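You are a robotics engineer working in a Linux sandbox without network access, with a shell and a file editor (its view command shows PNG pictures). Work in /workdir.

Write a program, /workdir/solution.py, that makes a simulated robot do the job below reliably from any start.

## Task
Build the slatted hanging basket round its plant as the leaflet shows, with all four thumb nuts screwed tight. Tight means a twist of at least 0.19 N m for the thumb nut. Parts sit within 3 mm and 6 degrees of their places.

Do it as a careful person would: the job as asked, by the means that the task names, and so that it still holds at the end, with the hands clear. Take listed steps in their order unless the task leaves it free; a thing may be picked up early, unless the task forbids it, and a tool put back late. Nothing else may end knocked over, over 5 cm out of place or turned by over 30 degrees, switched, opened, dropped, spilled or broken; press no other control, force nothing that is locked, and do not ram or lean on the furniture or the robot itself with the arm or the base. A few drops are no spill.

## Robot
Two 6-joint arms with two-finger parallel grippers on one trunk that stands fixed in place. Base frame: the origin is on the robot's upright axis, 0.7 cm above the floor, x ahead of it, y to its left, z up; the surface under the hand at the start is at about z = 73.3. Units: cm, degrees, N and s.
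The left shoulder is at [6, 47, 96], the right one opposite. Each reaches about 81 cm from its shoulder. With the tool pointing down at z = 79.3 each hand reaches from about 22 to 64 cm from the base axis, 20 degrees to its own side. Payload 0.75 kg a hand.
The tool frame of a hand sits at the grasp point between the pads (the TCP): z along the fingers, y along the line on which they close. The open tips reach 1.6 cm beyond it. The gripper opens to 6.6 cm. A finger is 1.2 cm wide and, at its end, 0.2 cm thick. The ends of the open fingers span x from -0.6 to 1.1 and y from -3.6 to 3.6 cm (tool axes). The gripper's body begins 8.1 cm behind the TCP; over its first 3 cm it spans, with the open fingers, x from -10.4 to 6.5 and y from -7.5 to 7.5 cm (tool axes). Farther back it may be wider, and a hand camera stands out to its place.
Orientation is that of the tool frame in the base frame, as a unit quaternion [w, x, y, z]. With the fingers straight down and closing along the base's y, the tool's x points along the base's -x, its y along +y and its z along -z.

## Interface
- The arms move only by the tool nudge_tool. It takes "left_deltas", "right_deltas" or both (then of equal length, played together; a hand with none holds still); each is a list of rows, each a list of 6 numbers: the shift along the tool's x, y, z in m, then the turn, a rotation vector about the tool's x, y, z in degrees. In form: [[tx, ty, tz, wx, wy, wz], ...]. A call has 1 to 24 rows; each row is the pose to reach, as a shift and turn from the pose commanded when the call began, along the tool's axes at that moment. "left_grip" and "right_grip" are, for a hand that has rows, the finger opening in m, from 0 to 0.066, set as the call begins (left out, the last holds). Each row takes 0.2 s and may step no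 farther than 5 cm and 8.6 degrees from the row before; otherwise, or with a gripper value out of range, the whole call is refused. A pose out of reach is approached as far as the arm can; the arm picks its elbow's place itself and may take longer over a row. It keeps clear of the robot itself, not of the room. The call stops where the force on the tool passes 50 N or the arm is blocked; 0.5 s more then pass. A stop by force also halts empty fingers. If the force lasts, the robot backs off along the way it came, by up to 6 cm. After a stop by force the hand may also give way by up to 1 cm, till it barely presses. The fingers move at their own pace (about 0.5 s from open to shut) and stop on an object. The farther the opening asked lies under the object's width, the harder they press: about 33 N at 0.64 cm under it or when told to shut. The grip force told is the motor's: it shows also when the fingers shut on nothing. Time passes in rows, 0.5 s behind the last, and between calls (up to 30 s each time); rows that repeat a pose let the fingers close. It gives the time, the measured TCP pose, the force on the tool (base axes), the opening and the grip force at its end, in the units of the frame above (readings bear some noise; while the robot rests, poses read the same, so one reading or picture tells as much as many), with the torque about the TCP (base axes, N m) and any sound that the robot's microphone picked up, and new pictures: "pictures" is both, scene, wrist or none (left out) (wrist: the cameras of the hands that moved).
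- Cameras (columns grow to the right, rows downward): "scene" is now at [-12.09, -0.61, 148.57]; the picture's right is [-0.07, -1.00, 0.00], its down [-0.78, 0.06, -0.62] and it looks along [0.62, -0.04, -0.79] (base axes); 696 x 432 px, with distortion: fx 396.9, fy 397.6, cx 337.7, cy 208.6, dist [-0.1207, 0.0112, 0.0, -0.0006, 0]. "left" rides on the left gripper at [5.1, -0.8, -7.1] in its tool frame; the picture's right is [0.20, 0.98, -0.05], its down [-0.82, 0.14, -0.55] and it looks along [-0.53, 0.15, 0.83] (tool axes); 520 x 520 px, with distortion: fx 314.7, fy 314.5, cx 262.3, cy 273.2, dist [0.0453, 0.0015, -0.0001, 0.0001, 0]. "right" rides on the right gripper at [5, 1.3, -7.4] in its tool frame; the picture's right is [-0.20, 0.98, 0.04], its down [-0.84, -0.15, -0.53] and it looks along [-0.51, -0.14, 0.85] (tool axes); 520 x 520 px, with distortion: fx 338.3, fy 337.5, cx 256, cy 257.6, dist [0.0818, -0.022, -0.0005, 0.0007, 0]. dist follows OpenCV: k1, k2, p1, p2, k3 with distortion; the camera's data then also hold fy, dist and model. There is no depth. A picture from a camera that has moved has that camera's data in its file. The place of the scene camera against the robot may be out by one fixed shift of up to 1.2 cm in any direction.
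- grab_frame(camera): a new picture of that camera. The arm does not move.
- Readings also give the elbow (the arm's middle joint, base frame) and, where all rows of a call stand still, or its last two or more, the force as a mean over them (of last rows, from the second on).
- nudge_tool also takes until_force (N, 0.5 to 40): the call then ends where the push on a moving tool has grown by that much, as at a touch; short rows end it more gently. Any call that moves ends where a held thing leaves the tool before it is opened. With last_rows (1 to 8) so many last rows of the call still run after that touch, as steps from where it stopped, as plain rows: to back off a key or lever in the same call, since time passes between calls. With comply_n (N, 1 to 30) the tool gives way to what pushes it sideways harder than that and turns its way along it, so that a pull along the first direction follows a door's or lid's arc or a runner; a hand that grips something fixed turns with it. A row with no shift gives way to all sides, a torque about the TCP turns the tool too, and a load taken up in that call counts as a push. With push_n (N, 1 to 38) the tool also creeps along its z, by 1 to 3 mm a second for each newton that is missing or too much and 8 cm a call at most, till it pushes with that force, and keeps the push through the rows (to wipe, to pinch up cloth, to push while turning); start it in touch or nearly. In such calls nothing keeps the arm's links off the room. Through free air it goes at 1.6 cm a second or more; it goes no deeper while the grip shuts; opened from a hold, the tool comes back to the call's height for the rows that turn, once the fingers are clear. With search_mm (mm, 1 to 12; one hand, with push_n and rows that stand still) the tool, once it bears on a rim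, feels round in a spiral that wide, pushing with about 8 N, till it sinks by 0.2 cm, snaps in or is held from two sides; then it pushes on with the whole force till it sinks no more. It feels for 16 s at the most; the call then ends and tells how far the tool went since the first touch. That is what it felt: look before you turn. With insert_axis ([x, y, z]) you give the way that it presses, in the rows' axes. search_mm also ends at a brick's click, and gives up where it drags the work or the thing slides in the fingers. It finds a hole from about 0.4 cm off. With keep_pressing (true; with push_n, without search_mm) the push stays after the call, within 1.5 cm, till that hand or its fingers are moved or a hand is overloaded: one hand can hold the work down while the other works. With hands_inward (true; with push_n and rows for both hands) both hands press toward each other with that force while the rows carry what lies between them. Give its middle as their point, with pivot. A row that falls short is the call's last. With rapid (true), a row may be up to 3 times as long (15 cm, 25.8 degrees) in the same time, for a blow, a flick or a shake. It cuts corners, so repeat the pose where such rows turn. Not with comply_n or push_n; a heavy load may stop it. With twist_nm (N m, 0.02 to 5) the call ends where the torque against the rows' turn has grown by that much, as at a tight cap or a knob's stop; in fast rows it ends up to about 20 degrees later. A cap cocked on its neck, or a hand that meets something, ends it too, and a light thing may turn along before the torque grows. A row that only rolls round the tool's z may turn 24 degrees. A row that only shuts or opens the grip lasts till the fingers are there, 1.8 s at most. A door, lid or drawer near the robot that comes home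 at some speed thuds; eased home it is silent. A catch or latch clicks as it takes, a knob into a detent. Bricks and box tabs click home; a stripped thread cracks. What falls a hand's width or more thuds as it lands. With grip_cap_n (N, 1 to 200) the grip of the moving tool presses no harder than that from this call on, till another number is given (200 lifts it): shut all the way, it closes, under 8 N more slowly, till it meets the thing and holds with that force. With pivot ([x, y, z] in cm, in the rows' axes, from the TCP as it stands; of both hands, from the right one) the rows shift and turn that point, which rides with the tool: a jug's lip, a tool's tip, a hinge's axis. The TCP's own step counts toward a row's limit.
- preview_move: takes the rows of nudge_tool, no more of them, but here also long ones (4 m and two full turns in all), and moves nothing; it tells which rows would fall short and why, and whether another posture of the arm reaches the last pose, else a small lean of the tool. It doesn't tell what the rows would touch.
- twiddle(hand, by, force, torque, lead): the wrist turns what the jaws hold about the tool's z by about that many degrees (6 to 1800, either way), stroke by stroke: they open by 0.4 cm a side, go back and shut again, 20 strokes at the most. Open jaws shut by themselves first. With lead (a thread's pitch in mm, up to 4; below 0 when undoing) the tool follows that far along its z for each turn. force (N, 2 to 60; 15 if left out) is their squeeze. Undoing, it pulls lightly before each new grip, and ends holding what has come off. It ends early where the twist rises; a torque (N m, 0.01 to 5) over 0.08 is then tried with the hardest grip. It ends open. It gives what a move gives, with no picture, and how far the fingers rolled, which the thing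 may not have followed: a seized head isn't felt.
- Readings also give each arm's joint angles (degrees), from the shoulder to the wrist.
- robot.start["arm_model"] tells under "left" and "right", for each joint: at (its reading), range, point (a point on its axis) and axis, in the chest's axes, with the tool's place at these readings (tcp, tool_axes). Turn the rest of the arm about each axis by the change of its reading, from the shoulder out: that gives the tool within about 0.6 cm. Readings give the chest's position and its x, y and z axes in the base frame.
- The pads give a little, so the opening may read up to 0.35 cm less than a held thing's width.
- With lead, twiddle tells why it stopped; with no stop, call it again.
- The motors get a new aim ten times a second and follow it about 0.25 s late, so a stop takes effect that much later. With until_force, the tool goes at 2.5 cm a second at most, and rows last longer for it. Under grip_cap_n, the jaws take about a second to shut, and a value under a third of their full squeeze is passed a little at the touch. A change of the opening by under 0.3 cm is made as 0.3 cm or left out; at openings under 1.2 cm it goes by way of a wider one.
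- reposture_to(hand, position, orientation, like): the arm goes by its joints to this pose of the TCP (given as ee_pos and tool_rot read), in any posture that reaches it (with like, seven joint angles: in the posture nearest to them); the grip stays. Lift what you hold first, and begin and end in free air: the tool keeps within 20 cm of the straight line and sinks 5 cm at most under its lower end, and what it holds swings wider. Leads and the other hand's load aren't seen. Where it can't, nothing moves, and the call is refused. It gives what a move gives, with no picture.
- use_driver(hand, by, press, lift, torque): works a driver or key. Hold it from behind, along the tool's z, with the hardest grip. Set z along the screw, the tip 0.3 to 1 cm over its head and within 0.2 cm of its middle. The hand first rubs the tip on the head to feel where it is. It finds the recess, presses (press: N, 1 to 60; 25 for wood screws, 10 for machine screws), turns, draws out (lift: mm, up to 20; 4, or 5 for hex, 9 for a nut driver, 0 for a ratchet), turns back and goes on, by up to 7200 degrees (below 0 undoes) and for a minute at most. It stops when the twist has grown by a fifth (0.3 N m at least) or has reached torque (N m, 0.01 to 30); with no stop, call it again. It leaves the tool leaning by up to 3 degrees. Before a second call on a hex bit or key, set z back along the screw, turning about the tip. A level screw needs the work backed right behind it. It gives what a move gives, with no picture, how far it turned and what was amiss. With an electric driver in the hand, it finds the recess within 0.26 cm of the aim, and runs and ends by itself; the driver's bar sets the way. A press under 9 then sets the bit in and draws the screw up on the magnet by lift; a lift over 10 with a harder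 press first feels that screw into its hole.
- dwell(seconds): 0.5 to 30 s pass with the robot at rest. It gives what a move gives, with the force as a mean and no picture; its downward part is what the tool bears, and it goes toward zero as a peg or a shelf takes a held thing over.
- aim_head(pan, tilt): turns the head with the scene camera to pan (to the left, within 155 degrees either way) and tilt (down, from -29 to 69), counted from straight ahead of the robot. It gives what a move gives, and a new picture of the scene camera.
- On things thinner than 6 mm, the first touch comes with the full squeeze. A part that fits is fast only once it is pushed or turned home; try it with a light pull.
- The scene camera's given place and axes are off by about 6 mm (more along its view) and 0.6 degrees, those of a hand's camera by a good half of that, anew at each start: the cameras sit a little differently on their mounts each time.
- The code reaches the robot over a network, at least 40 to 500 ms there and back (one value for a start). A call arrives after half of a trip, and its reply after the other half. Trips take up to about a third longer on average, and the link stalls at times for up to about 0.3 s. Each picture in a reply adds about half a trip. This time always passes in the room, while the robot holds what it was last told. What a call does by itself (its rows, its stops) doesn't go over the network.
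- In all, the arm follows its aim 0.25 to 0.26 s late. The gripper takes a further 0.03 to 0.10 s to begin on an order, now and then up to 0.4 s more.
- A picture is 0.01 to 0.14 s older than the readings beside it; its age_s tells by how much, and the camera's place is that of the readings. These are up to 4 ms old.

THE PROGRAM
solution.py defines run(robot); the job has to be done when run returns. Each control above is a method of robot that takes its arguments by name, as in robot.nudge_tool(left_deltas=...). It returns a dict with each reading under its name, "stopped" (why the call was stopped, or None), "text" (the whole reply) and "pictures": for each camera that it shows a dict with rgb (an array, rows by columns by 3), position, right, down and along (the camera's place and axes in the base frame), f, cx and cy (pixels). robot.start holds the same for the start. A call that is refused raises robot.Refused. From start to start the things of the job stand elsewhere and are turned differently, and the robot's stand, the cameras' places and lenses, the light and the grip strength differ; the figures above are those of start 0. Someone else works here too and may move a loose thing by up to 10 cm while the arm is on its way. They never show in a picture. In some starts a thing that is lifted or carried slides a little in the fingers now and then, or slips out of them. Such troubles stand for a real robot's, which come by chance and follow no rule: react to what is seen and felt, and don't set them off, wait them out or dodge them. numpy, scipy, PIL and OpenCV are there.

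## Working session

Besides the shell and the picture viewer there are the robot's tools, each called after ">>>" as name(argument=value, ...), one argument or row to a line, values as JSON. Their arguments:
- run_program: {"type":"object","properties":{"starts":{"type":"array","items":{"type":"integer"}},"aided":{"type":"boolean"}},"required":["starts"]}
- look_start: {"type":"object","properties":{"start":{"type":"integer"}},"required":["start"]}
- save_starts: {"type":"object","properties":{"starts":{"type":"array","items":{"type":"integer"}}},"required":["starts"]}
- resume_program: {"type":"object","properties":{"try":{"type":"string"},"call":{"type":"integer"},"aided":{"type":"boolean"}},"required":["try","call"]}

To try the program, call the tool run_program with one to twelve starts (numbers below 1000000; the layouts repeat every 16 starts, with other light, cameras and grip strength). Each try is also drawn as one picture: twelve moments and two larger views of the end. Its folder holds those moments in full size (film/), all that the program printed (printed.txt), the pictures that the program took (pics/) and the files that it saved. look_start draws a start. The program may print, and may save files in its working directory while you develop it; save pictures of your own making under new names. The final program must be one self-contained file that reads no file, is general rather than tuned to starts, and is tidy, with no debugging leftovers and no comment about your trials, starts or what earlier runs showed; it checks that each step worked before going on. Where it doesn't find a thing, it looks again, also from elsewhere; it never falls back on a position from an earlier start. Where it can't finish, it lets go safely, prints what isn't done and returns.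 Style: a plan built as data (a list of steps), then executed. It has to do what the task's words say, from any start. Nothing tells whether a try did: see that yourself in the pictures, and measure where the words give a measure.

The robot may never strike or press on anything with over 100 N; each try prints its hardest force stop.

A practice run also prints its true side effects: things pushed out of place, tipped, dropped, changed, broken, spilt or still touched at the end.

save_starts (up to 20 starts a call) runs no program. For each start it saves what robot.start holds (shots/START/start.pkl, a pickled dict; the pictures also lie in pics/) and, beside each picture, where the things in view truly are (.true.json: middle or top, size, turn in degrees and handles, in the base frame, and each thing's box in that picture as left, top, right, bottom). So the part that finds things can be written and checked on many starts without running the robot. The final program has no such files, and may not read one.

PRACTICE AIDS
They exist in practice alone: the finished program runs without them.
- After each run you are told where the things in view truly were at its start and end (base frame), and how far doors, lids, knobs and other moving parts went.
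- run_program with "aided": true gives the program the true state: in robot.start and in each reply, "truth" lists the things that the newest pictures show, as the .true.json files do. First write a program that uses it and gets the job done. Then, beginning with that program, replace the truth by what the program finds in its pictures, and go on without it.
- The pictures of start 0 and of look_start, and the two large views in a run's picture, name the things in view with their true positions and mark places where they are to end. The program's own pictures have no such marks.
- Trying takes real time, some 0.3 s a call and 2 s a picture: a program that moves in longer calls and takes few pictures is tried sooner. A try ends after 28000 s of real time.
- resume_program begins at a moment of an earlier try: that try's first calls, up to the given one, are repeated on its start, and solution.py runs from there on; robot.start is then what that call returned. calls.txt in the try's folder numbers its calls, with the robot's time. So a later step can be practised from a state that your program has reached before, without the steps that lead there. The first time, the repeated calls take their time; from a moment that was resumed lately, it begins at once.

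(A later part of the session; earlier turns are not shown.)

```bash
cd /workdir && cat src/00_head.py src/10_geometry.py src/20_arm.py
```

```text
"""Build the slatted hanging basket round its plant.

Lengths are in cm, angles in degrees, all places in the robot's base frame.
"""
import copy
import itertools
from dataclasses import dataclass, replace
from functools import cache, cached_property

import cv2
import numpy as np
from scipy import ndimage
from scipy.sparse import coo_matrix
from scipy.sparse.csgraph import connected_components
from scipy.spatial.transform import Rotation
import devlog as dev  # DEV


class Setback(Exception):
    """An attempt went wrong in a way that another attempt may put right."""


# ---------------------------------------------------------------- geometry

UP = np.array([0.0, 0.0, 1.0])


def rot_x(angle):
    c, s = np.cos(np.radians(angle)), np.sin(np.radians(angle))
    return np.array([[1, 0, 0], [0, c, -s], [0, s, c]])


def rot_y(angle):
    c, s = np.cos(np.radians(angle)), np.sin(np.radians(angle))
    return np.array([[c, 0, s], [0, 1, 0], [-s, 0, c]])


def rot_z(angle):
    c, s = np.cos(np.radians(angle)), np.sin(np.radians(angle))
    return np.array([[c, -s, 0], [s, c, 0], [0, 0, 1]])


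def from_rotvec(vector):
    return cv2.Rodrigues(np.radians(np.asarray(vector, float)))[0]


def to_rotvec(matrix):
    return Rotation.from_matrix(matrix).as_rotvec(degrees=True)


def norm(vectors):
    return np.linalg.norm(vectors, axis=-1)


def unit(vectors):
    return vectors / (norm(vectors)[..., None] + 1e-12)


def heading(vector):
    return float(np.degrees(np.arctan2(vector[1], vector[0])))


def wrap(angle, period=360.0):
    return (angle + period / 2) % period - period / 2


def circle(radius, z=0.0, count=24):
    angles = (np.arange(count) + 0.5) * 2 * np.pi / count
    return np.c_[radius * np.cos(angles), radius * np.sin(angles), np.full(count, z)]


class Pose:
    """A rigid frame: its origin p and the matrix R whose columns are its axes."""

    def __init__(self, p=(0, 0, 0), R=np.eye(3)):
        self.p, self.R = np.array(p, float), np.array(R, float)

    def __matmul__(self, other):
        return Pose(self.p + self.R @ other.p, self.R @ other.R)

    def __call__(self, points):
        return np.asarray(points, float) @ self.R.T + self.p

    @property
    def inverse(self):
        return Pose(-self.p @ self.R, self.R.T)

    @property
    def yaw(self):
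        return heading(self.R[:, 0])

    def shifted(self, shift):
        return Pose(self.p + shift, self.R)

    def raised(self, height):
        return self.shifted(UP * height)

    def nudged(self, change):
        """The pose after a shift and a turn (six numbers) along its own axes."""
        return self @ Pose(change[:3], from_rotvec(change[3:6]))

    def towards(self, other, share):
        turn = to_rotvec(self.R.T @ other.R) * share
        return Pose(self.p + (other.p - self.p) * share, self.R @ from_rotvec(turn))


FINGERS_DOWN = np.diag([-1.0, 1.0, -1.0])


# ---------------------------------------------------------------- pictures

class View:
    """A picture with its lens and the pose of the camera that took it."""

    def __init__(self, picture, arm=None):
        self.rgb = np.ascontiguousarray(picture["rgb"], np.uint8)
        self.f = float(picture["f"])
        self.matrix = np.array([[self.f, 0, picture["cx"]],
                                [0, picture.get("fy", self.f), picture["cy"]], [0, 0, 1]])
        self.dist = np.array(picture.get("dist", np.zeros(5)), float)
        axes = np.array([picture["right"], picture["down"], picture["along"]], float).T
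        self.pose = Pose(picture["position"], Rotation.from_matrix(axes).as_matrix())
        self.clear = np.ones(self.rgb.shape[:2], bool)
        if arm is not None:
            self.arm, self.side, self.motors, self.gap = arm, arm.side, arm.motors.copy(), arm.gap
            self.attach(arm)

    def attach(self, arm):
        """Take the camera's pose from the arm's calibration and blank out the fingers."""
        self.tool = arm.pose_at(self.motors)
        self.pose = self.tool @ arm.mount
        self.clear[:] = True
        for side in (-1, 1):
            self.blank(self.tool(finger_points(self.gap, side)), 13 if arm.calibrated else 61)

    def blank(self, points, margin=13):
        """Disregard what the convex body spanned by these points hides."""
        self.clear &= cv2.dilate(self.silhouette(points), np.ones((margin, margin), np.uint8)) == 0

    def in_tool_frame(self):
        twin = copy.copy(self)
        twin.pose = self.arm.mount
        return twin

    @cached_property
    def colour(self):
        """The picture, balanced against the table's paint."""
        return cv2.GaussianBlur((self.rgb * self.arm.balance).astype(np.float32), (0, 0), 0.6)

    def project(self, points):
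        local = (np.asarray(points, float) - self.pose.p) @ self.pose.R
        x, y = np.moveaxis(local[..., :2] / np.maximum(local[..., 2:], 0.3), -1, 0)
        k1, k2, p1, p2, k3 = self.dist
        r2 = np.minimum(x * x + y * y, 3.0)
        radial = 1 + r2 * (k1 + r2 * (k2 + r2 * k3))
        u = x * radial + 2 * p1 * x * y + p2 * (r2 + 2 * x * x)
        v = y * radial + 2 * p2 * x * y + p1 * (r2 + 2 * y * y)
        return np.stack([u, v], -1) * self.matrix.diagonal()[:2] + self.matrix[:2, 2]

    def local_rays(self, pixels):
        pixels = np.asarray(pixels, float)
        flat = cv2.undistortPointsIter(pixels.reshape(-1, 1, 2), self.matrix, self.dist, None, None,
                                       (cv2.TERM_CRITERIA_COUNT, 20, 0)).reshape(-1, 2)
        return unit(np.c_[flat, np.ones(len(flat))]).reshape(*pixels.shape[:-1], 3)

    def on_plane(self, pixels, point, normal=UP):
        """Where the rays of these pixels meet a plane."""
        rays = self.local_rays(pixels) @ self.pose.R.T
        return self.pose.p + rays * (((point - self.pose.p) @ normal) / (rays @ normal))[..., None]

    def shows(self, pixels, border=2):
        """Which pixels lie inside the picture and beside the fingers."""
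        rows, cols = self.clear.shape
        u, v = np.moveaxis(np.round(pixels).astype(int), -1, 0)
        inside = (u >= border) & (u < cols - border) & (v >= border) & (v < rows - border)
        return inside & self.clear[v.clip(0, rows - 1), u.clip(0, cols - 1)]

    def silhouette(self, points):
        """Mask of the convex body spanned by these points."""
        mask = np.zeros(self.rgb.shape[:2], np.uint8)
        points = points[(points - self.pose.p) @ self.pose.R[:, 2] > 0.3]
        if len(points) > 2:
            pixels = np.round(self.project(points)).clip(-20000, 20000).astype(np.int32)
            cv2.fillConvexPoly(mask, cv2.convexHull(pixels), 1)
        return mask


def sample(image, pixels):
    """Interpolated values of an image on a two-dimensional array of pixel places."""
    return cv2.remap(image, np.asarray(pixels, np.float32), None, cv2.INTER_LINEAR,
                     borderMode=cv2.BORDER_REPLICATE)


# ---------------------------------------------------------------- arms

FINGERTIP = 1.6           # how far the tips reach beyond the grasp point
WIDE_OPEN, SHUT = 6.6, 0.08
WRIST_TO_TOOL = np.array([[0.0, 0, 1], [0, 1, 0], [-1, 0, 0]])
MOTOR_LOW = np.array([-100.0, -60, 24, -150, 8, -168])
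MOTOR_HIGH = np.array([100.0, 69.3, 165, 150, 122, 168])
STIFFNESS = np.array([3.5, 3.5, 4.2, 1.0, 1.0, 0.25])      # of the motors, in N m for each degree
# A finger's cross-sections, from the tip back: z, lowest x, highest x, thickness.
FINGER = np.array([[1.6, -0.6, 0.7, 0.2], [-1.4, -1.5, 1.6, 1.3],
                   [-4.8, -2.6, 2.6, 2.0], [-7.8, -2.3, 2.3, 2.2]])


@cache
def finger_points(gap, side):
    """Points on the surface of one finger, in the tool frame."""
    z = np.linspace(FINGER[-1, 0], FINGER[0, 0], 15)
    low, high, thick = (np.interp(z, FINGER[::-1, 0], FINGER[::-1, k]) for k in (1, 2, 3))
    return np.vstack([np.c_[low + (high - low) * across, side * (gap / 2 + thick * out), z]
                      for across in (0, 0.25, 0.5, 0.75, 1) for out in (0, 1)])


def box_points(xs, ys, zs, step=0.9):
    spans = [np.linspace(a, b, int(np.ceil((b - a) / step)) + 1) for a, b in (xs, ys, zs)]
    grid = np.stack(np.meshgrid(*spans, indexing="ij"), -1)
    shell = np.ones(grid.shape[:3], bool)
    shell[1:-1, 1:-1, 1:-1] = False
    return grid[shell]


class Arm:
    """One arm: its kinematics, its calibration and its moves, which make up for joint friction."""

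    def __init__(self, robot, side):
        self.robot, self.side = robot, side
        self.inward = 1 if side == "right" else -1
        model = robot.start["arm_model"][side]
        points = np.array(model["point"]) + robot.start["chest position"]
        self.shoulder = points[1]
        start = self._angles(model["at"])
        self.upper = (points[3] - points[1]) @ rot_z(start[0]) @ rot_y(start[1]) * [1, 0, 1]
        self.fore = norm(points[5] - points[3])
        self.hand = norm(np.subtract(model["tcp"], model["point"][5]))
        self.offsets = np.zeros(6)
        self.calibrated = False
        # Where a motor comes to rest against its aim after moving down (row 0) or up (row 1).
        self.lag = np.array([[0.15, 1.15, 0.6, 0.3, 0.3, 0.15], [-0.15, -0.7, -0.45, -0.2, -0.2, -0.15]])
        self.sense = np.zeros(6)
        self.read(robot.start)
        self.aim, self.anchored = self.motors.copy(), False
        self.mount = self.pose.inverse @ View(robot.start["pictures"][side]).pose
        self.body = np.vstack([box_points((-1.9, 1.9), (-7.5, 7.5), (-10.2, -7.8)),
                               box_points((-3, 3), (-3.5, 3.5), (-17, -9), 1.5),
                               box_points((-10.4, -3), (-2.2, 2.2), (-14, -10), 1.2),
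                               box_points((-3, 1.4), (-1, 1), (-2, 0.4)) + self.mount.p])

    def _angles(self, reading):
        return np.delete(reading, 2) * [self.inward, 1, 1, self.inward, 1, self.inward]

    def forward(self, joints):
        upper = rot_z(joints[0]) @ rot_y(joints[1])
        fore = upper @ rot_y(joints[2] - 90)
        hand = fore @ rot_x(joints[3]) @ rot_y(joints[4]) @ rot_x(joints[5])
        tip = self.shoulder + upper @ self.upper + fore[:, 0] * self.fore + hand[:, 0] * self.hand
        return Pose(tip, hand @ WRIST_TO_TOOL)

    def pose_at(self, motors):
        return self.forward(motors + self.offsets)

    @property
    def pose(self):
        return self.pose_at(self.motors)

    def solve(self, pose, margin=0.0):
        """The motor angles that put the tool at this pose, or None if it is out of reach."""
        wrist = pose.p - pose.R[:, 2] * self.hand - self.shoulder
        span, upper = norm(wrist), norm(self.upper)
        bend = (span ** 2 - upper ** 2 - self.fore ** 2) / (2 * upper * self.fore)
        if abs(bend) >= 1:
            return None
        crook = np.arctan2(self.upper[0], self.upper[2])
        rise = np.arccos((span ** 2 + upper ** 2 - self.fore ** 2) / (2 * span * upper))
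        base = np.degrees([np.arctan2(wrist[1], wrist[0]),
                           np.arctan2(norm(wrist[:2]), wrist[2]) - rise - crook, np.arccos(bend) + crook])
        m = (rot_z(base[0]) @ rot_y(base[1] + base[2] - 90)).T @ pose.R @ WRIST_TO_TOOL.T
        hand = np.degrees([np.arctan2(m[1, 0], -m[2, 0]), np.arccos(np.clip(m[0, 0], -1, 1)),
                           np.arctan2(m[0, 1], m[0, 2])])
        motors, margin = np.r_[base, hand] - self.offsets, margin * np.array([1, 0.5, 0.7, 1, 1.5, 1])
        if np.any(motors < MOTOR_LOW + margin) or np.any(motors > MOTOR_HIGH - margin):
            return None
        return motors

    def reach_to(self, point):
        return norm(np.asarray(point)[..., :2] - self.shoulder[:2])

    def forearm(self, motors):
        """Points along the arm's middle line from the wrist to the elbow."""
        joints, tool = motors + self.offsets, self.pose_at(motors)
        elbow = self.shoulder + rot_z(joints[0]) @ rot_y(joints[1]) @ self.upper
        return np.linspace(tool([0, 0, -self.hand]), elbow, 12)

    def jacobian(self, motors, point=(0, 0, 0)):
        """Shift of a point of the tool frame for one degree of each motor."""
        here = self.forward(motors)(point)
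        return np.array([self.forward(motors + step)(point) - here for step in np.eye(6) * 0.01]).T * 100

    def read(self, reply):
        """Take over a reply's readings; the tool's place refines the rounded joint angles."""
        rough = self._angles(reply[f"{self.side}_joint angles"])
        slope = self.jacobian(rough)
        miss = reply[f"{self.side}_ee_pos"] - self.forward(rough).p
        self.motors = rough + slope.T @ np.linalg.solve(slope @ slope.T + 0.15 * np.eye(3), miss)
        self.gap = reply[f"{self.side}_finger_gap"]
        self.force = np.array(reply[f"{self.side}_force"])
        self.twist = -self.forward(self.motors).R[:, 2] @ reply[f"{self.side}_ft_torque"]

    def send(self, aims, grip=None, look=False, **options):
        """Play a list of motor aims as rows. Returns the hand camera's view if one is asked for."""
        aims = list(aims)
        while aims:
            batch, aims = aims[:20], aims[20:]
            origin = self.forward(self.aim).inverse
            steps = [origin @ self.forward(aim) for aim in batch]
            call = {f"{self.side}_deltas": [np.r_[s.p / 100, to_rotvec(s.R)].tolist() for s in steps]}
            if grip is not None:
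                call[f"{self.side}_grip"] = float(np.clip(grip, 0, WIDE_OPEN)) / 100
            if look and not aims:
                call["pictures"] = "wrist"
            reply = self.robot.nudge_tool(**call, **options)
            self.read(reply)
            self.aim = batch[-1].copy()
            if reply["stopped"]:
                self.aim, self.anchored = self.motors.copy(), False
                raise Setback(f"the {self.side} arm was stopped: {reply['stopped']}")
        return View(reply["pictures"][self.side], self) if look else None

    def anchor(self):
        """In free air, give the arm an absolute aim, so that later rows start from a known pose."""
        if not self.anchored:
            motors = np.clip(self.motors, MOTOR_LOW, MOTOR_HIGH)
            pose = self.forward(motors)
            like = np.insert(motors * [self.inward, 1, 1, self.inward, 1, self.inward], 2, 0)
            quaternion = np.roll(Rotation.from_matrix(pose.R).as_quat(), 1)
            reply = self.robot.reposture_to(hand=self.side, position=pose.p.tolist(),
                                            orientation=quaternion.tolist(), like=like.tolist())
            self.read(reply)
            self.aim, self.anchored = motors, not reply["stopped"]

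    def _lead(self, sense):
        """How far each aim must lie ahead for a motor that moves in this sense (0: rests)."""
        return -(self.lag[0] * (1 - sense) + self.lag[1] * (1 + sense)) / 2

    def follow(self, path, hold=0, learn=True, **options):
        """Move along a list of motor angles, one to a row."""
        path = np.array([self.motors, *path])
        travel = np.abs(np.diff(path, axis=0)).sum(0)
        aims = []
        for before, after in zip(path, path[1:]):
            self.sense = np.where(np.abs(after - before) > 1e-4, np.sign(after - before), self.sense) * (travel > 0.03)
            aims += self._between(aims[-1] if aims else self.aim, after + self._lead(self.sense), 4.8, 8.4)
        view = self.send(aims + aims[-1:] * hold, **options)
        if learn:
            last_run = (path[-1] - np.where(self.sense > 0, path.min(0), path.max(0))) * self.sense
            moved = np.abs(self.motors - path[0]) > 0.05
            for joint in np.flatnonzero((last_run > 0.03) & (self.sense != 0)):
                miss = np.clip(self.motors[joint] - path[-1, joint], -0.6, 0.6)
                self.lag[int(self.sense[joint] > 0), joint] += (0.35 if moved[joint] else 0.6) * miss
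        return view

    def _between(self, start, end, shift, turn):
        """Motor angles from start (left out) to end in steps of at most this shift and turn."""
        count = 1
        while True:
            path = [start + (end - start) * k / count for k in range(count + 1)]
            poses = [self.forward(motors) for motors in path]
            worst = max(max(norm(b.p - a.p) / shift, norm(to_rotvec(a.R.T @ b.R)) / turn)
                        for a, b in zip(poses, poses[1:]))
            worst = max(worst, np.abs(end - start).max() / count / 12)
            if worst <= 1:
                return path[1:]
            count = max(count + 1, int(count * worst))

    def reach(self, pose):
        motors = self.solve(pose)
        if motors is None:
            raise Setback(f"a pose is out of the {self.side} arm's reach")
        return motors

    def line(self, start, end, step):
        """Motor angles along a straight line of the tool."""
        count = max(1, int(np.ceil(max(norm(end.p - start.p) / step, norm(to_rotvec(start.R.T @ end.R)) / 7))))
        return [self.reach(start.towards(end, (k + 1) / count)) for k in range(count)]

    def sweep(self, start, end):
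        """Motor angles along the joints' shortest way, with a pause at its start so that no corner is cut."""
        return [start] + self._between(start, end, 3.4, 7.5)

    def level_sweep(self, start, end):
        """Like sweep, but by way of a pose in which a load is as level as at both ends."""
        middle, turn = (start + end) / 2, self.pose_at(start).towards(self.pose_at(end), 0.5).R
        stops = [self.solve(Pose(self.pose_at(middle).p, rot_z(yaw) @ turn)) for yaw in (0, 180)]
        stop = min((stop for stop in stops if stop is not None), key=lambda stop: norm(stop - middle), default=middle)
        return self.sweep(start, stop) + self.sweep(stop, end)

    def way(self, start, pose):
        """Motor angles to a pose: along a straight line if the arm can follow one."""
        try:
            return [start] + self.line(self.pose_at(start), pose, 2.5)
        except Setback:
            return self.sweep(start, self.reach(pose))

    def slide(self, *poses, step=2.5, **options):
        """Move the tool in straight lines through these poses."""
        path = []
        for start, end in zip((self.pose, *poses), poses):
            path += self.line(start, end, step)
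        return self.follow(path, **options)

    def swing(self, pose, **options):
        """Move to a pose by the joints' shortest way."""
        return self.follow(self.sweep(self.motors, self.reach(pose))[1:], **options)

    def settle(self, pose, tolerance, points=((0, 0, 0),), slack=0.15, tries=10):
        """Correct until these tool points lie within tolerance sideways, and within slack in height."""
        wanted = self.reach(pose)
        weights = np.tile([1 / tolerance, 1 / tolerance, 1 / slack], len(points))
        slope = np.vstack([self.jacobian(wanted + self.offsets, point) for point in points]) * weights[:, None]
        for attempt in range(tries + 1):
            miss = pose(points) - self.pose(points)
            error = wanted - self.motors
            if norm(miss[:, :2]).max() < tolerance and np.abs(miss[:, 2]).max() < slack and np.abs(error).max() < 1.2:
                return True
            if attempt < tries:
                self.follow([self.motors + self._fewest_motors(slope, miss.ravel() * weights, error)], hold=1)
        return False

    @staticmethod
    def _fewest_motors(slope, miss, error):
        """The correction with the least expected miss: each motor that moves adds its own scatter."""
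        scatter = np.array([0.07, 0.1, 0.1, 0.16, 0.16, 0.12])
        slope, miss = np.vstack([slope, np.eye(6) / 0.9]), np.r_[miss, error / 0.9]
        best, least = error, np.inf
        for used in itertools.product((False, True), repeat=6):
            used = np.array(used)
            if used.any():
                step = np.zeros(6)
                step[used] = np.linalg.lstsq(slope[:, used], miss, rcond=None)[0]
                likely = np.sign(step) * np.maximum(np.abs(step), 1.5 * scatter)
                cost = np.sum((slope @ likely - miss) ** 2) + np.sum((slope * scatter * used) ** 2)
                if cost < least:
                    best, least = step, cost
        return best

    def rest(self, rows=1, **options):
        """Hold still, to work the fingers or to take a picture."""
        return self.send([self.aim] * rows, **options)

    def roll(self, angle, **options):
        """Turn the last joint alone to this angle."""
        angles = np.linspace(self.aim[5], angle, int(abs(angle - self.aim[5]) / 23.5) + 2)[1:]
        return self.send([np.r_[self.aim[:5], value] for value in angles], **options)

    def press(self, force):
        """Push with this force (N) on whatever keeps the tool where it is."""
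        torques = self.jacobian(self.motors + self.offsets).T @ force * np.degrees(0.01)
        self.sense[:] = 0
        aim = self.motors + self._lead(self.sense) + torques / STIFFNESS
        aim[5] = self.motors[5]
        self.send([(self.aim + aim) / 2, aim])

    def above(self, bearing, radius, height, yaw=0.0, pitch=0.0, roll=0.0):
        """A pose with the fingers about downward, given round the shoulder; angles count inward."""
        facing = rot_z(self.inward * bearing)
        turn = rot_z(self.inward * yaw) @ rot_y(-pitch) @ rot_x(self.inward * roll)
        return Pose(self.shoulder * [1, 1, 0] + facing @ [radius, 0, height], facing @ turn @ FINGERS_DOWN)
```

```bash
cd /workdir && cat src/30_calib.py src/40_parts.py
```

```text
# ---------------------------------------------------------------- calibration

# Views round each shoulder: bearing, radius, height, yaw, pitch, roll.
SURVEY_VIEWS = [
    (-12, 40, 103, 20, -8, 0), (12, 42, 104, 65, 0, 12), (35, 42, 101, 35, -12, 0), (58, 40, 104, 10, -10, 0),
    (55, 34, 103, -35, 0, 0), (45, 44, 101, -75, 5, 12), (28, 46, 103, -10, 5, -20), (15, 40, 102, -55, -5, -12),
    (40, 28, 106, 0, -10, 18), (20, 30, 101, 10, 8, -18), (5, 40, 101, 15, -18, 0), (0, 27, 104, -15, -5, 18),
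    (-22, 36, 101, 50, 0, -15), (-38, 31, 106, -35, 0, 0), (-28, 27, 104, 0, -8, 0)]


def feature_tracks(views):
    """Features seen in several views: for each sighting its view, its track and its ray."""
    sift = cv2.SIFT_create(1400, contrastThreshold=0.01, enable_precise_upscale=True)
    rays, codes = [], []
    for view in views:
        grey = cv2.cvtColor(view.rgb, cv2.COLOR_RGB2GRAY)
        spots, code = sift.detectAndCompute(grey, view.clear.astype(np.uint8))
        rays.append(view.local_rays([spot.pt for spot in spots]))
        codes.append(np.sqrt(code / code.sum(1, keepdims=True)))
    first = np.cumsum([0] + [len(r) for r in rays])
    links = []
    for i, j in itertools.combinations(range(len(views)), 2):
        alike = codes[i] @ codes[j].T
        own = np.arange(len(alike))
        match, best = alike.argmax(1), alike.max(1)
        mutual = best >= alike.max(0)[match]
        alike[own, match] = 0
        a = own[mutual & (1 - best < 0.6 * (1 - alike.max(1)))]
        if len(a) < 14:
            continue
        flat = [r[:, :2] / r[:, 2:] for r in (rays[i][a], rays[j][match[a]])]
        agree = cv2.findEssentialMat(*flat, np.eye(3), cv2.RANSAC, 0.99, 1.2 / views[i].f, 150)[1]
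        if agree is not None and agree.sum() >= 12:
            a = a[agree.ravel() > 0]
            links.append(np.c_[first[i] + a, first[j] + match[a]])
    if not links:
        raise Setback("the hand cameras' pictures have nothing in common")
    links = np.vstack(links)
    graph = coo_matrix((np.ones(len(links)), links.T), shape=(first[-1], first[-1]))
    track = connected_components(graph, directed=False)[1]
    seen_in = np.repeat(np.arange(len(views)), np.diff(first))
    sightings = np.bincount(track)
    distinct = np.bincount(np.unique(np.c_[track, seen_in], axis=0)[:, 0])
    keep = ((sightings >= 2) & (sightings == distinct))[track]
    return seen_in[keep], np.unique(track[keep], return_inverse=True)[1], np.vstack(rays)[keep]


def calibrate(arms, views):
    """Find the joints' zero errors and the hand cameras' seats. Returns the table's height."""
    seen_in, track, rays = feature_tracks(views)
    gather = coo_matrix((np.ones(len(track)), (track, np.arange(len(track))))).tocsr()
    spread = np.tile([0.5, 0.6, 0.8, 3, 3, 3, 0.3, 0.3, 0.3, 0.25, 0.25, 0.25], len(arms))

    def triangulate(errors, weights):
        errors = dict(zip(arms, errors.reshape(-1, 12)))
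        poses = [arms[v.side].forward(v.motors + errors[v.side][:6]) @ arms[v.side].mount.nudged(errors[v.side][6:])
                 for v in views]
        origins = np.array([pose.p for pose in poses])[seen_in]
        along = np.einsum("nij,nj->ni", np.array([pose.R for pose in poses])[seen_in], rays)
        across = (np.eye(3) * 1.000001 - along[:, :, None] * along[:, None]) * weights[:, None, None] ** 2
        points = np.linalg.solve((gather @ across.reshape(-1, 9)).reshape(-1, 3, 3),
                                 (gather @ np.einsum("nij,nj->ni", across, origins))[..., None])[..., 0]
        sight = points[track] - origins
        return points, (unit(sight) - along) * views[0].f, norm(sight)

    errors, trust, distance = np.zeros(len(spread)), np.ones(len(track)), np.full(len(track), 40.0)
    for blur in (30, 15, 8, 4, 2, 1, 1, 0.6, 0.6, 0.6, 0.6, 0.6):
        points, miss, distance = triangulate(errors, trust / distance)
        trust = (distance > 12) / (1 + (norm(miss) / blur / 2) ** 2) + 1e-4
        sound = (gather @ (trust > 0.6) >= 3) & (np.abs(points[:, 2] - 74) < 4) & (np.abs(points[:, 1]) < 75)
        heights = points[sound, 2]
        if len(heights) < 15:
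            raise Setback("too little of the table was recognised")
        table = heights[np.exp(-((heights[:, None] - heights) / 0.2) ** 2).sum(1).argmax()]
        level = sound * (blur <= 1) * 3 / (1 + ((points[:, 2] - table) / 0.2) ** 2) + 1e-9

        def residuals(trial):
            places, off, _ = triangulate(trial, trust / distance)
            uneven = places[:, 2] - np.average(places[:, 2], weights=level ** 2)
            return np.r_[(off * trust[:, None]).ravel(), uneven * level, trial / spread]

        now = residuals(errors)
        slope = np.array([residuals(errors + step) - now for step in np.eye(len(errors)) * 1e-3]).T * 1e3
        errors -= np.linalg.solve(slope.T @ slope, slope.T @ now)
    table = np.average(triangulate(errors, trust / distance)[0][:, 2], weights=level ** 2)
    for arm, own in zip(arms.values(), errors.reshape(-1, 12)):
        arm.offsets, arm.mount, arm.calibrated = own[:6], arm.mount.nudged(own[6:]), True
    for view in views:
        view.attach(arms[view.side])
    return float(table)


# ---------------------------------------------------------------- the kit

# Sizes at scale 1. A part's frame lies in the middle of its underside, with x along its length.
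SIZE = {"brown": (15, 1.8, 1.6), "white": (15, 1.8, 1.6), "strap": (14, 1.8, 0.3),
        "nut": (2.46, 2.46, 1.58), "plant": (5.6, 5.6, 8.8), "floor": (15, 15, 2.6), "rods": (12, 12, 13.7)}
NAMES = {"brown": "a brown slat", "white": "a white slat", "strap": "a strap", "nut": "a nut",
         "plant": "the plant", "floor": "the basket's floor"}
SLATS = ("brown", "white")
# The tilts at which a fallen part may lie, each with the tilt at which it is set down to right it.
TOPPLED = {"brown": {90: 40}, "white": {90: 40}, "strap": {99: 22}, "nut": {180: 98, 90: 10}}
ROD = 6.0                 # rods and holes stand this far from the middle
ROD_TOP = 13.7
RING_RADIUS, RING_TOP = 2.55, 3.6
LOOP_LEG, LOOP_TOP, WIRE = 1.8, 4.8, 0.5
HUB_RADIUS, HUB_TOP = 0.68, 0.48
PLANT_TOP, POT_FOOT = 17.0, 2.19
BOARDS = (-6, -3, 0, 3, 6)
CORNERS = np.array([[1, 1, 0], [-1, 1, 0], [-1, -1, 0], [1, -1, 0]]) * ROD

# The room that things take up, as rounded prisms: x, y, half length, half width, radius, foot, top.
RODS = [(x, y, 0, 0, 0.3, 2.6, ROD_TOP) for x, y, _ in CORNERS]
PRISMS = {"brown": [(0, 0, 7.4, 0.8, 0.1, 0, 1.6)], "white": [(0, 0, 7.4, 0.8, 0.1, 0, 1.6)],
          "strap": [(0, 0, 6.9, 0.8, 0.1, 0, 0.3), (0, 0, 1.8, 0, 0.25, 0, 3.6), (0, 0, 1.2, 0, 0.25, 0, LOOP_TOP)],
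          "nut": [(0, 0, 0, 0, HUB_RADIUS, 0, HUB_TOP), (0, 0, 0, 0, 1.25, HUB_TOP, 1.58)],
          "plant": [(0, 0, 0, 0, 2.4, 0, 4), (0, 0, 0, 0, 2.8, 4, PLANT_TOP)],
          "floor": [(0, 0, 7.4, 7.4, 0.1, 0, 2.6), (0, 0, 0, 0, RING_RADIUS, 0, RING_TOP), *RODS],
          "rods": RODS,
          "basket": [(0, 0, 7.4, 7.4, 1, 0, ROD_TOP + 0.5), (0, 0, 0, 0, 3.8, 0, 3 + PLANT_TOP),
                     (0, 0, 1.8, ROD, 1.2, 0, 12.2 + LOOP_TOP)]}


def block(length, width, low, high, x=0.0, y=0.0):
    return np.array([CORNERS / ROD * [length / 2, width / 2, 0] * full + [x, y, z]
                     for full, z in ((0, low), (1, low), (1, high), (0, high))])


def turned(profile, x=0.0, count=24):
    return np.array([circle(radius, z, count) + [x, 0, 0] for radius, z in profile])


def edges_of(rings, step):
    """Points on the edges of a surface given as rings of corners: place, direction and both faces' normals."""
    after = np.roll(rings, -1, 1)
    faces = unit(np.cross(after[1:] - rings[:-1], rings[1:] - after[:-1]))
    edges = np.vstack([np.stack([rings[1:-1], after[1:-1], faces[:-1], faces[1:]], 2).reshape(-1, 4, 3),
                       np.stack([rings[:-1], rings[1:], faces, np.roll(faces, 1, 1)], 2).reshape(-1, 4, 3)])
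    points = []
    for start, end, one, other in edges[np.sum(edges[:, 2] * edges[:, 3], 1) < 0.999]:
        count = int(np.ceil(np.sqrt(norm(end - start) / step) * 1.5 - 0.6))
        points += [[start + (end - start) * (k + 0.5) / count, unit(end - start), one, other] for k in range(count)]
    return np.array(points)


@cache
def model_edges(kind):
    length, width, height = SIZE[kind]
    if kind == "floor":
        points = np.vstack([edges_of(block(length, 1.8, height / 2, height, y=y)[1:], 0.25) for y in BOARDS])
        return points[norm(points[:, 0, :2]) > 3.6]
    if kind == "rods":
        rod = turned([*((0.3, z) for z in (2.6, 5.8, 9, 11, 12.2, 13, ROD_TOP - 0.07)), (0.23, ROD_TOP), (0, ROD_TOP)])
        return np.vstack([edges_of(rod + corner, 0.03) for corner in CORNERS])
    if kind == "nut":
        head = [(0, HUB_TOP), (length / 2, HUB_TOP), (length / 2, height), (0.31, height), (0.31, height - 0.03)]
        hub = [(0.31, 0.03), (0.31, 0), (HUB_RADIUS, 0), (HUB_RADIUS, HUB_TOP)]
        return np.vstack([edges_of(turned(head), 0.15), edges_of(turned(hub), 0.05)])
    if kind == "plant":
        profile = [(0, 0), (POT_FOOT, 0), (2.72, 6.7), (2.8, 6.71), (2.82, height), (2.62, height), (2.62, height - 0.01)]
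        return edges_of(turned(profile, count=36), 0.1)
    edges = [edges_of(block(length, width, 0, height), 0.04)]
    bore = [(0.6, height), (0.5, height), (0.37, height - 0.17), (0.37, height - 0.2)]
    if kind == "strap":
        bore = [(0.6, height), (0.38, height), (0.38, height - 0.03)]
        wire, bend = circle(WIRE / 2, 0, 18) - [LOOP_LEG, 0, 0], LOOP_TOP - LOOP_LEG - WIRE / 2
        arch = [wire @ rot_y(angle).T + UP * bend for angle in range(0, 181, 15)]
        edges.append(edges_of(np.array([wire + UP * height, *arch, arch[-1] + UP * (height - bend)]), 0.08))
    return np.vstack(edges + [edges_of(turned(bore, x), 0.2) for x in (-ROD, ROD)])


@dataclass(eq=False)
class Part:
    kind: str
    pose: Pose
    scale: float
    built: bool = False
    view: View = None       # the close view that it was last measured in

    @property
    def size(self):
        return np.array(SIZE[self.kind]) * self.scale

    def at(self, points):
        """Where points of the scale-1 model are."""
        return self.pose(np.asarray(points, float) * self.scale)

    def varied(self, change):
        """A copy, shifted and turned in its own axes and scaled (seven numbers)."""
        return replace(self, pose=self.pose.nudged(change), scale=self.scale * (1 + change[6]))

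    @property
    def tilt(self):
        """Which way it lies: 0 if it is upright, else one of the tilts in TOPPLED."""
        angle = np.degrees(np.arccos(np.clip(self.pose.R[2, 2], -1, 1)))
        return min((0, *TOPPLED.get(self.kind, ())), key=lambda tilt: abs(tilt - angle))

    @property
    def foot(self):
        """The place under its middle."""
        return np.r_[self.pose(UP * self.size[2] / 2)[:2], self.skin()[:, 2].min()]

    def lying(self, foot, yaw, tilt):
        """A copy that lies at this place, tilted about its length."""
        moved = replace(self, pose=Pose(foot, rot_z(yaw) @ rot_x(tilt)))
        return replace(self, pose=moved.pose.shifted(foot - moved.foot))

    @property
    def grasps(self):
        return fallen_grasps(self.kind, self.scale, self.tilt) if self.tilt else grasps_of(self.kind, self.scale)

    def skin(self):
        return self.at(model_skin(self.kind))


@cache
def model_skin(kind):
    """Points all over a part's surface."""
    return np.vstack([box_points((x - a - r, x + a + r), (y - b - r, y + b + r), (low, high), 1.2) if a else
                      np.vstack([circle(r, z, int(3 + 3 * r)) + [x, y, 0] for z in np.linspace(low, high, 8)])
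                      for x, y, a, b, r, low, high in PRISMS[kind]])


@dataclass(eq=False)
class Grasp:
    tool: Pose              # in the part's frame
    width: float
    opening: float
    approach: float         # length of the straight way in, along the fingers
    cost: float
    builds: bool            # whether the part can be built in with it or, if it has fallen over, righted


ROLLS = (0, -12, 12, -24, 24, -32, 32)      # sideways leans of the hand, for what lies far off


def grasp_at(contact, width, play, sole, yaw, lean, roll=0, cost=0.0, builds=False, approach=3.0, beyond=1.8):
    """A grasp at a point of a part, with the fingertips staying above the height of sole."""
    turn = rot_z(yaw) @ rot_x(roll) @ rot_y(-lean) @ FINGERS_DOWN
    opening = min(width + 2 * play, WIDE_OPEN)
    room = contact[2] - sole - 0.65 * abs(turn[2, 0]) - (opening / 2 + 0.2) * abs(turn[2, 1])
    beyond = min(beyond, room / -turn[2, 2])
    return Grasp(Pose(contact + turn[:, 2] * (beyond - FINGERTIP), turn), width, opening, approach,
                 cost + abs(lean) / 30 + abs(roll) / 8, builds)


@cache
def grasps_of(kind, scale):
    """The ways to take an upright part, the best first."""
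    def point(x, y, z):
        return np.array([x, y, z]) * scale

    width = SIZE[kind][1] * scale
    if kind in SLATS:
        grasps = [grasp_at(rot_z(yaw) @ point(x, 0, 0.9), width, 0.5 if roll else 0.7, 0.15 if roll else 0.35,
                           yaw, lean, roll, cost=-min(lean, 8) / 15, builds=x == -4.3 and not roll and lean <= 32)
                  for yaw in (0, 180) for x in (-4.3, 0, 4.3) for lean in (-20, -10, 0, 8, 16, 24, 32, 42)
                  for roll in ROLLS]
    elif kind == "strap":
        leans = (-20, -10, 0, 10, 20, 30, 40, 48)
        grasps = [grasp_at(point(0, 0, 4.3), WIRE * scale, 0.5, 1.0, yaw, lean, roll, builds=not roll and lean <= 20)
                  for yaw in (0, 180) for lean in leans for roll in (0, -12, 12, -24, 24)]
        grasps += [grasp_at(point(0, 0, 2.6), (2 * LOOP_LEG + WIRE) * scale, 0.9, 1.0, yaw + skew, lean,
                            cost=0.5 + abs(skew) / 10, approach=4.5)
                   for yaw in (-90, 90) for skew in (0, -15, 15) for lean in leans]
        grasps += [grasp_at(point(x, 0, 2.0), WIRE * scale, 0.45, 0.6, yaw + skew, lean,
                            cost=3 + abs(skew) / 40, beyond=0.9)
                   for x in (-LOOP_LEG, LOOP_LEG) for yaw in (-90, 90) for skew in range(-40, 41, 10) for lean in (40, 48)]
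    elif kind == "nut":
        grasps = [grasp_at(point(0, 0, 1.05), width, 0.7, 0.45 - abs(lean) / 250, yaw, lean, builds=not lean)
                  for yaw in range(0, 360, 15) for lean in (-30, -15, 0, 12, 22, 32, 42)]
        grasps += [grasp_at(point(0, 0, 1.15), width, 0.7, 0, yaw, lean, cost=1, beyond=0.45)
                   for yaw in range(0, 360, 10) for lean in (44, 50)]
    elif kind == "plant":
        grasps = [grasp_at(point(0, 0, 8.0), width, 1.0, 0, yaw, lean, builds=True, approach=6.5, beyond=1.3)
                  for yaw in range(0, 360, 10) for lean in (42, 50, 60)]
    else:
        grasps = [grasp_at(point(0, 0, 3.2), 2 * RING_RADIUS * scale, 1.0, 2.8 * scale, yaw, lean, approach=4.5)
                  for yaw in range(0, 360, 15) for lean in (-8, 0, 8, 16)]
        grasps += [grasp_at(point(x, y, 11.5), 0.6 * scale, 0.8, 0, yaw, lean, cost=5, approach=5.5, beyond=2.2)
                   for x, y, _ in CORNERS for yaw in range(0, 360, 20) for lean in (0, 15, 25)]
    return sorted(grasps, key=lambda grasp: grasp.cost)


@cache
def fallen_grasps(kind, scale, tilt):
    """The ways to take a part that has fallen over."""
    part = Part(kind, Pose(), scale).lying(np.zeros(3), 0, tilt)
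    _, width, height = part.size
    grasps = []
    if kind not in SLATS:
        level, across = (2.2, (2 * LOOP_LEG + WIRE) * scale) if kind == "strap" else (0.8 if tilt == 180 else 1.05, width)
        grasps += [grasp_at(part.at(UP * level), across, 0.7, 0.25 + lean / 250, yaw, lean,
                            builds=(yaw, lean) == (270, -45), beyond=0.6)
                   for yaw in (range(0, 360, 30) if tilt == 180 else (90, 270)) for lean in (0, 15, -22, 30, -45)]
    if kind != "nut":
        grasps += [grasp_at(np.array([x, 0, 1.35]) * scale, height, 0.5, 0, yaw, lean, roll, cost=abs(x) / 2,
                            builds=kind in SLATS and not roll, beyond=0.45 + abs(roll) / 80)
                   for roll in ROLLS for x in (0, -4.3, 4.3) for yaw in (0, 180) for lean in (0, 15, -15, 30)]
    return [replace(grasp, tool=part.pose.inverse @ grasp.tool) for grasp in grasps]
```

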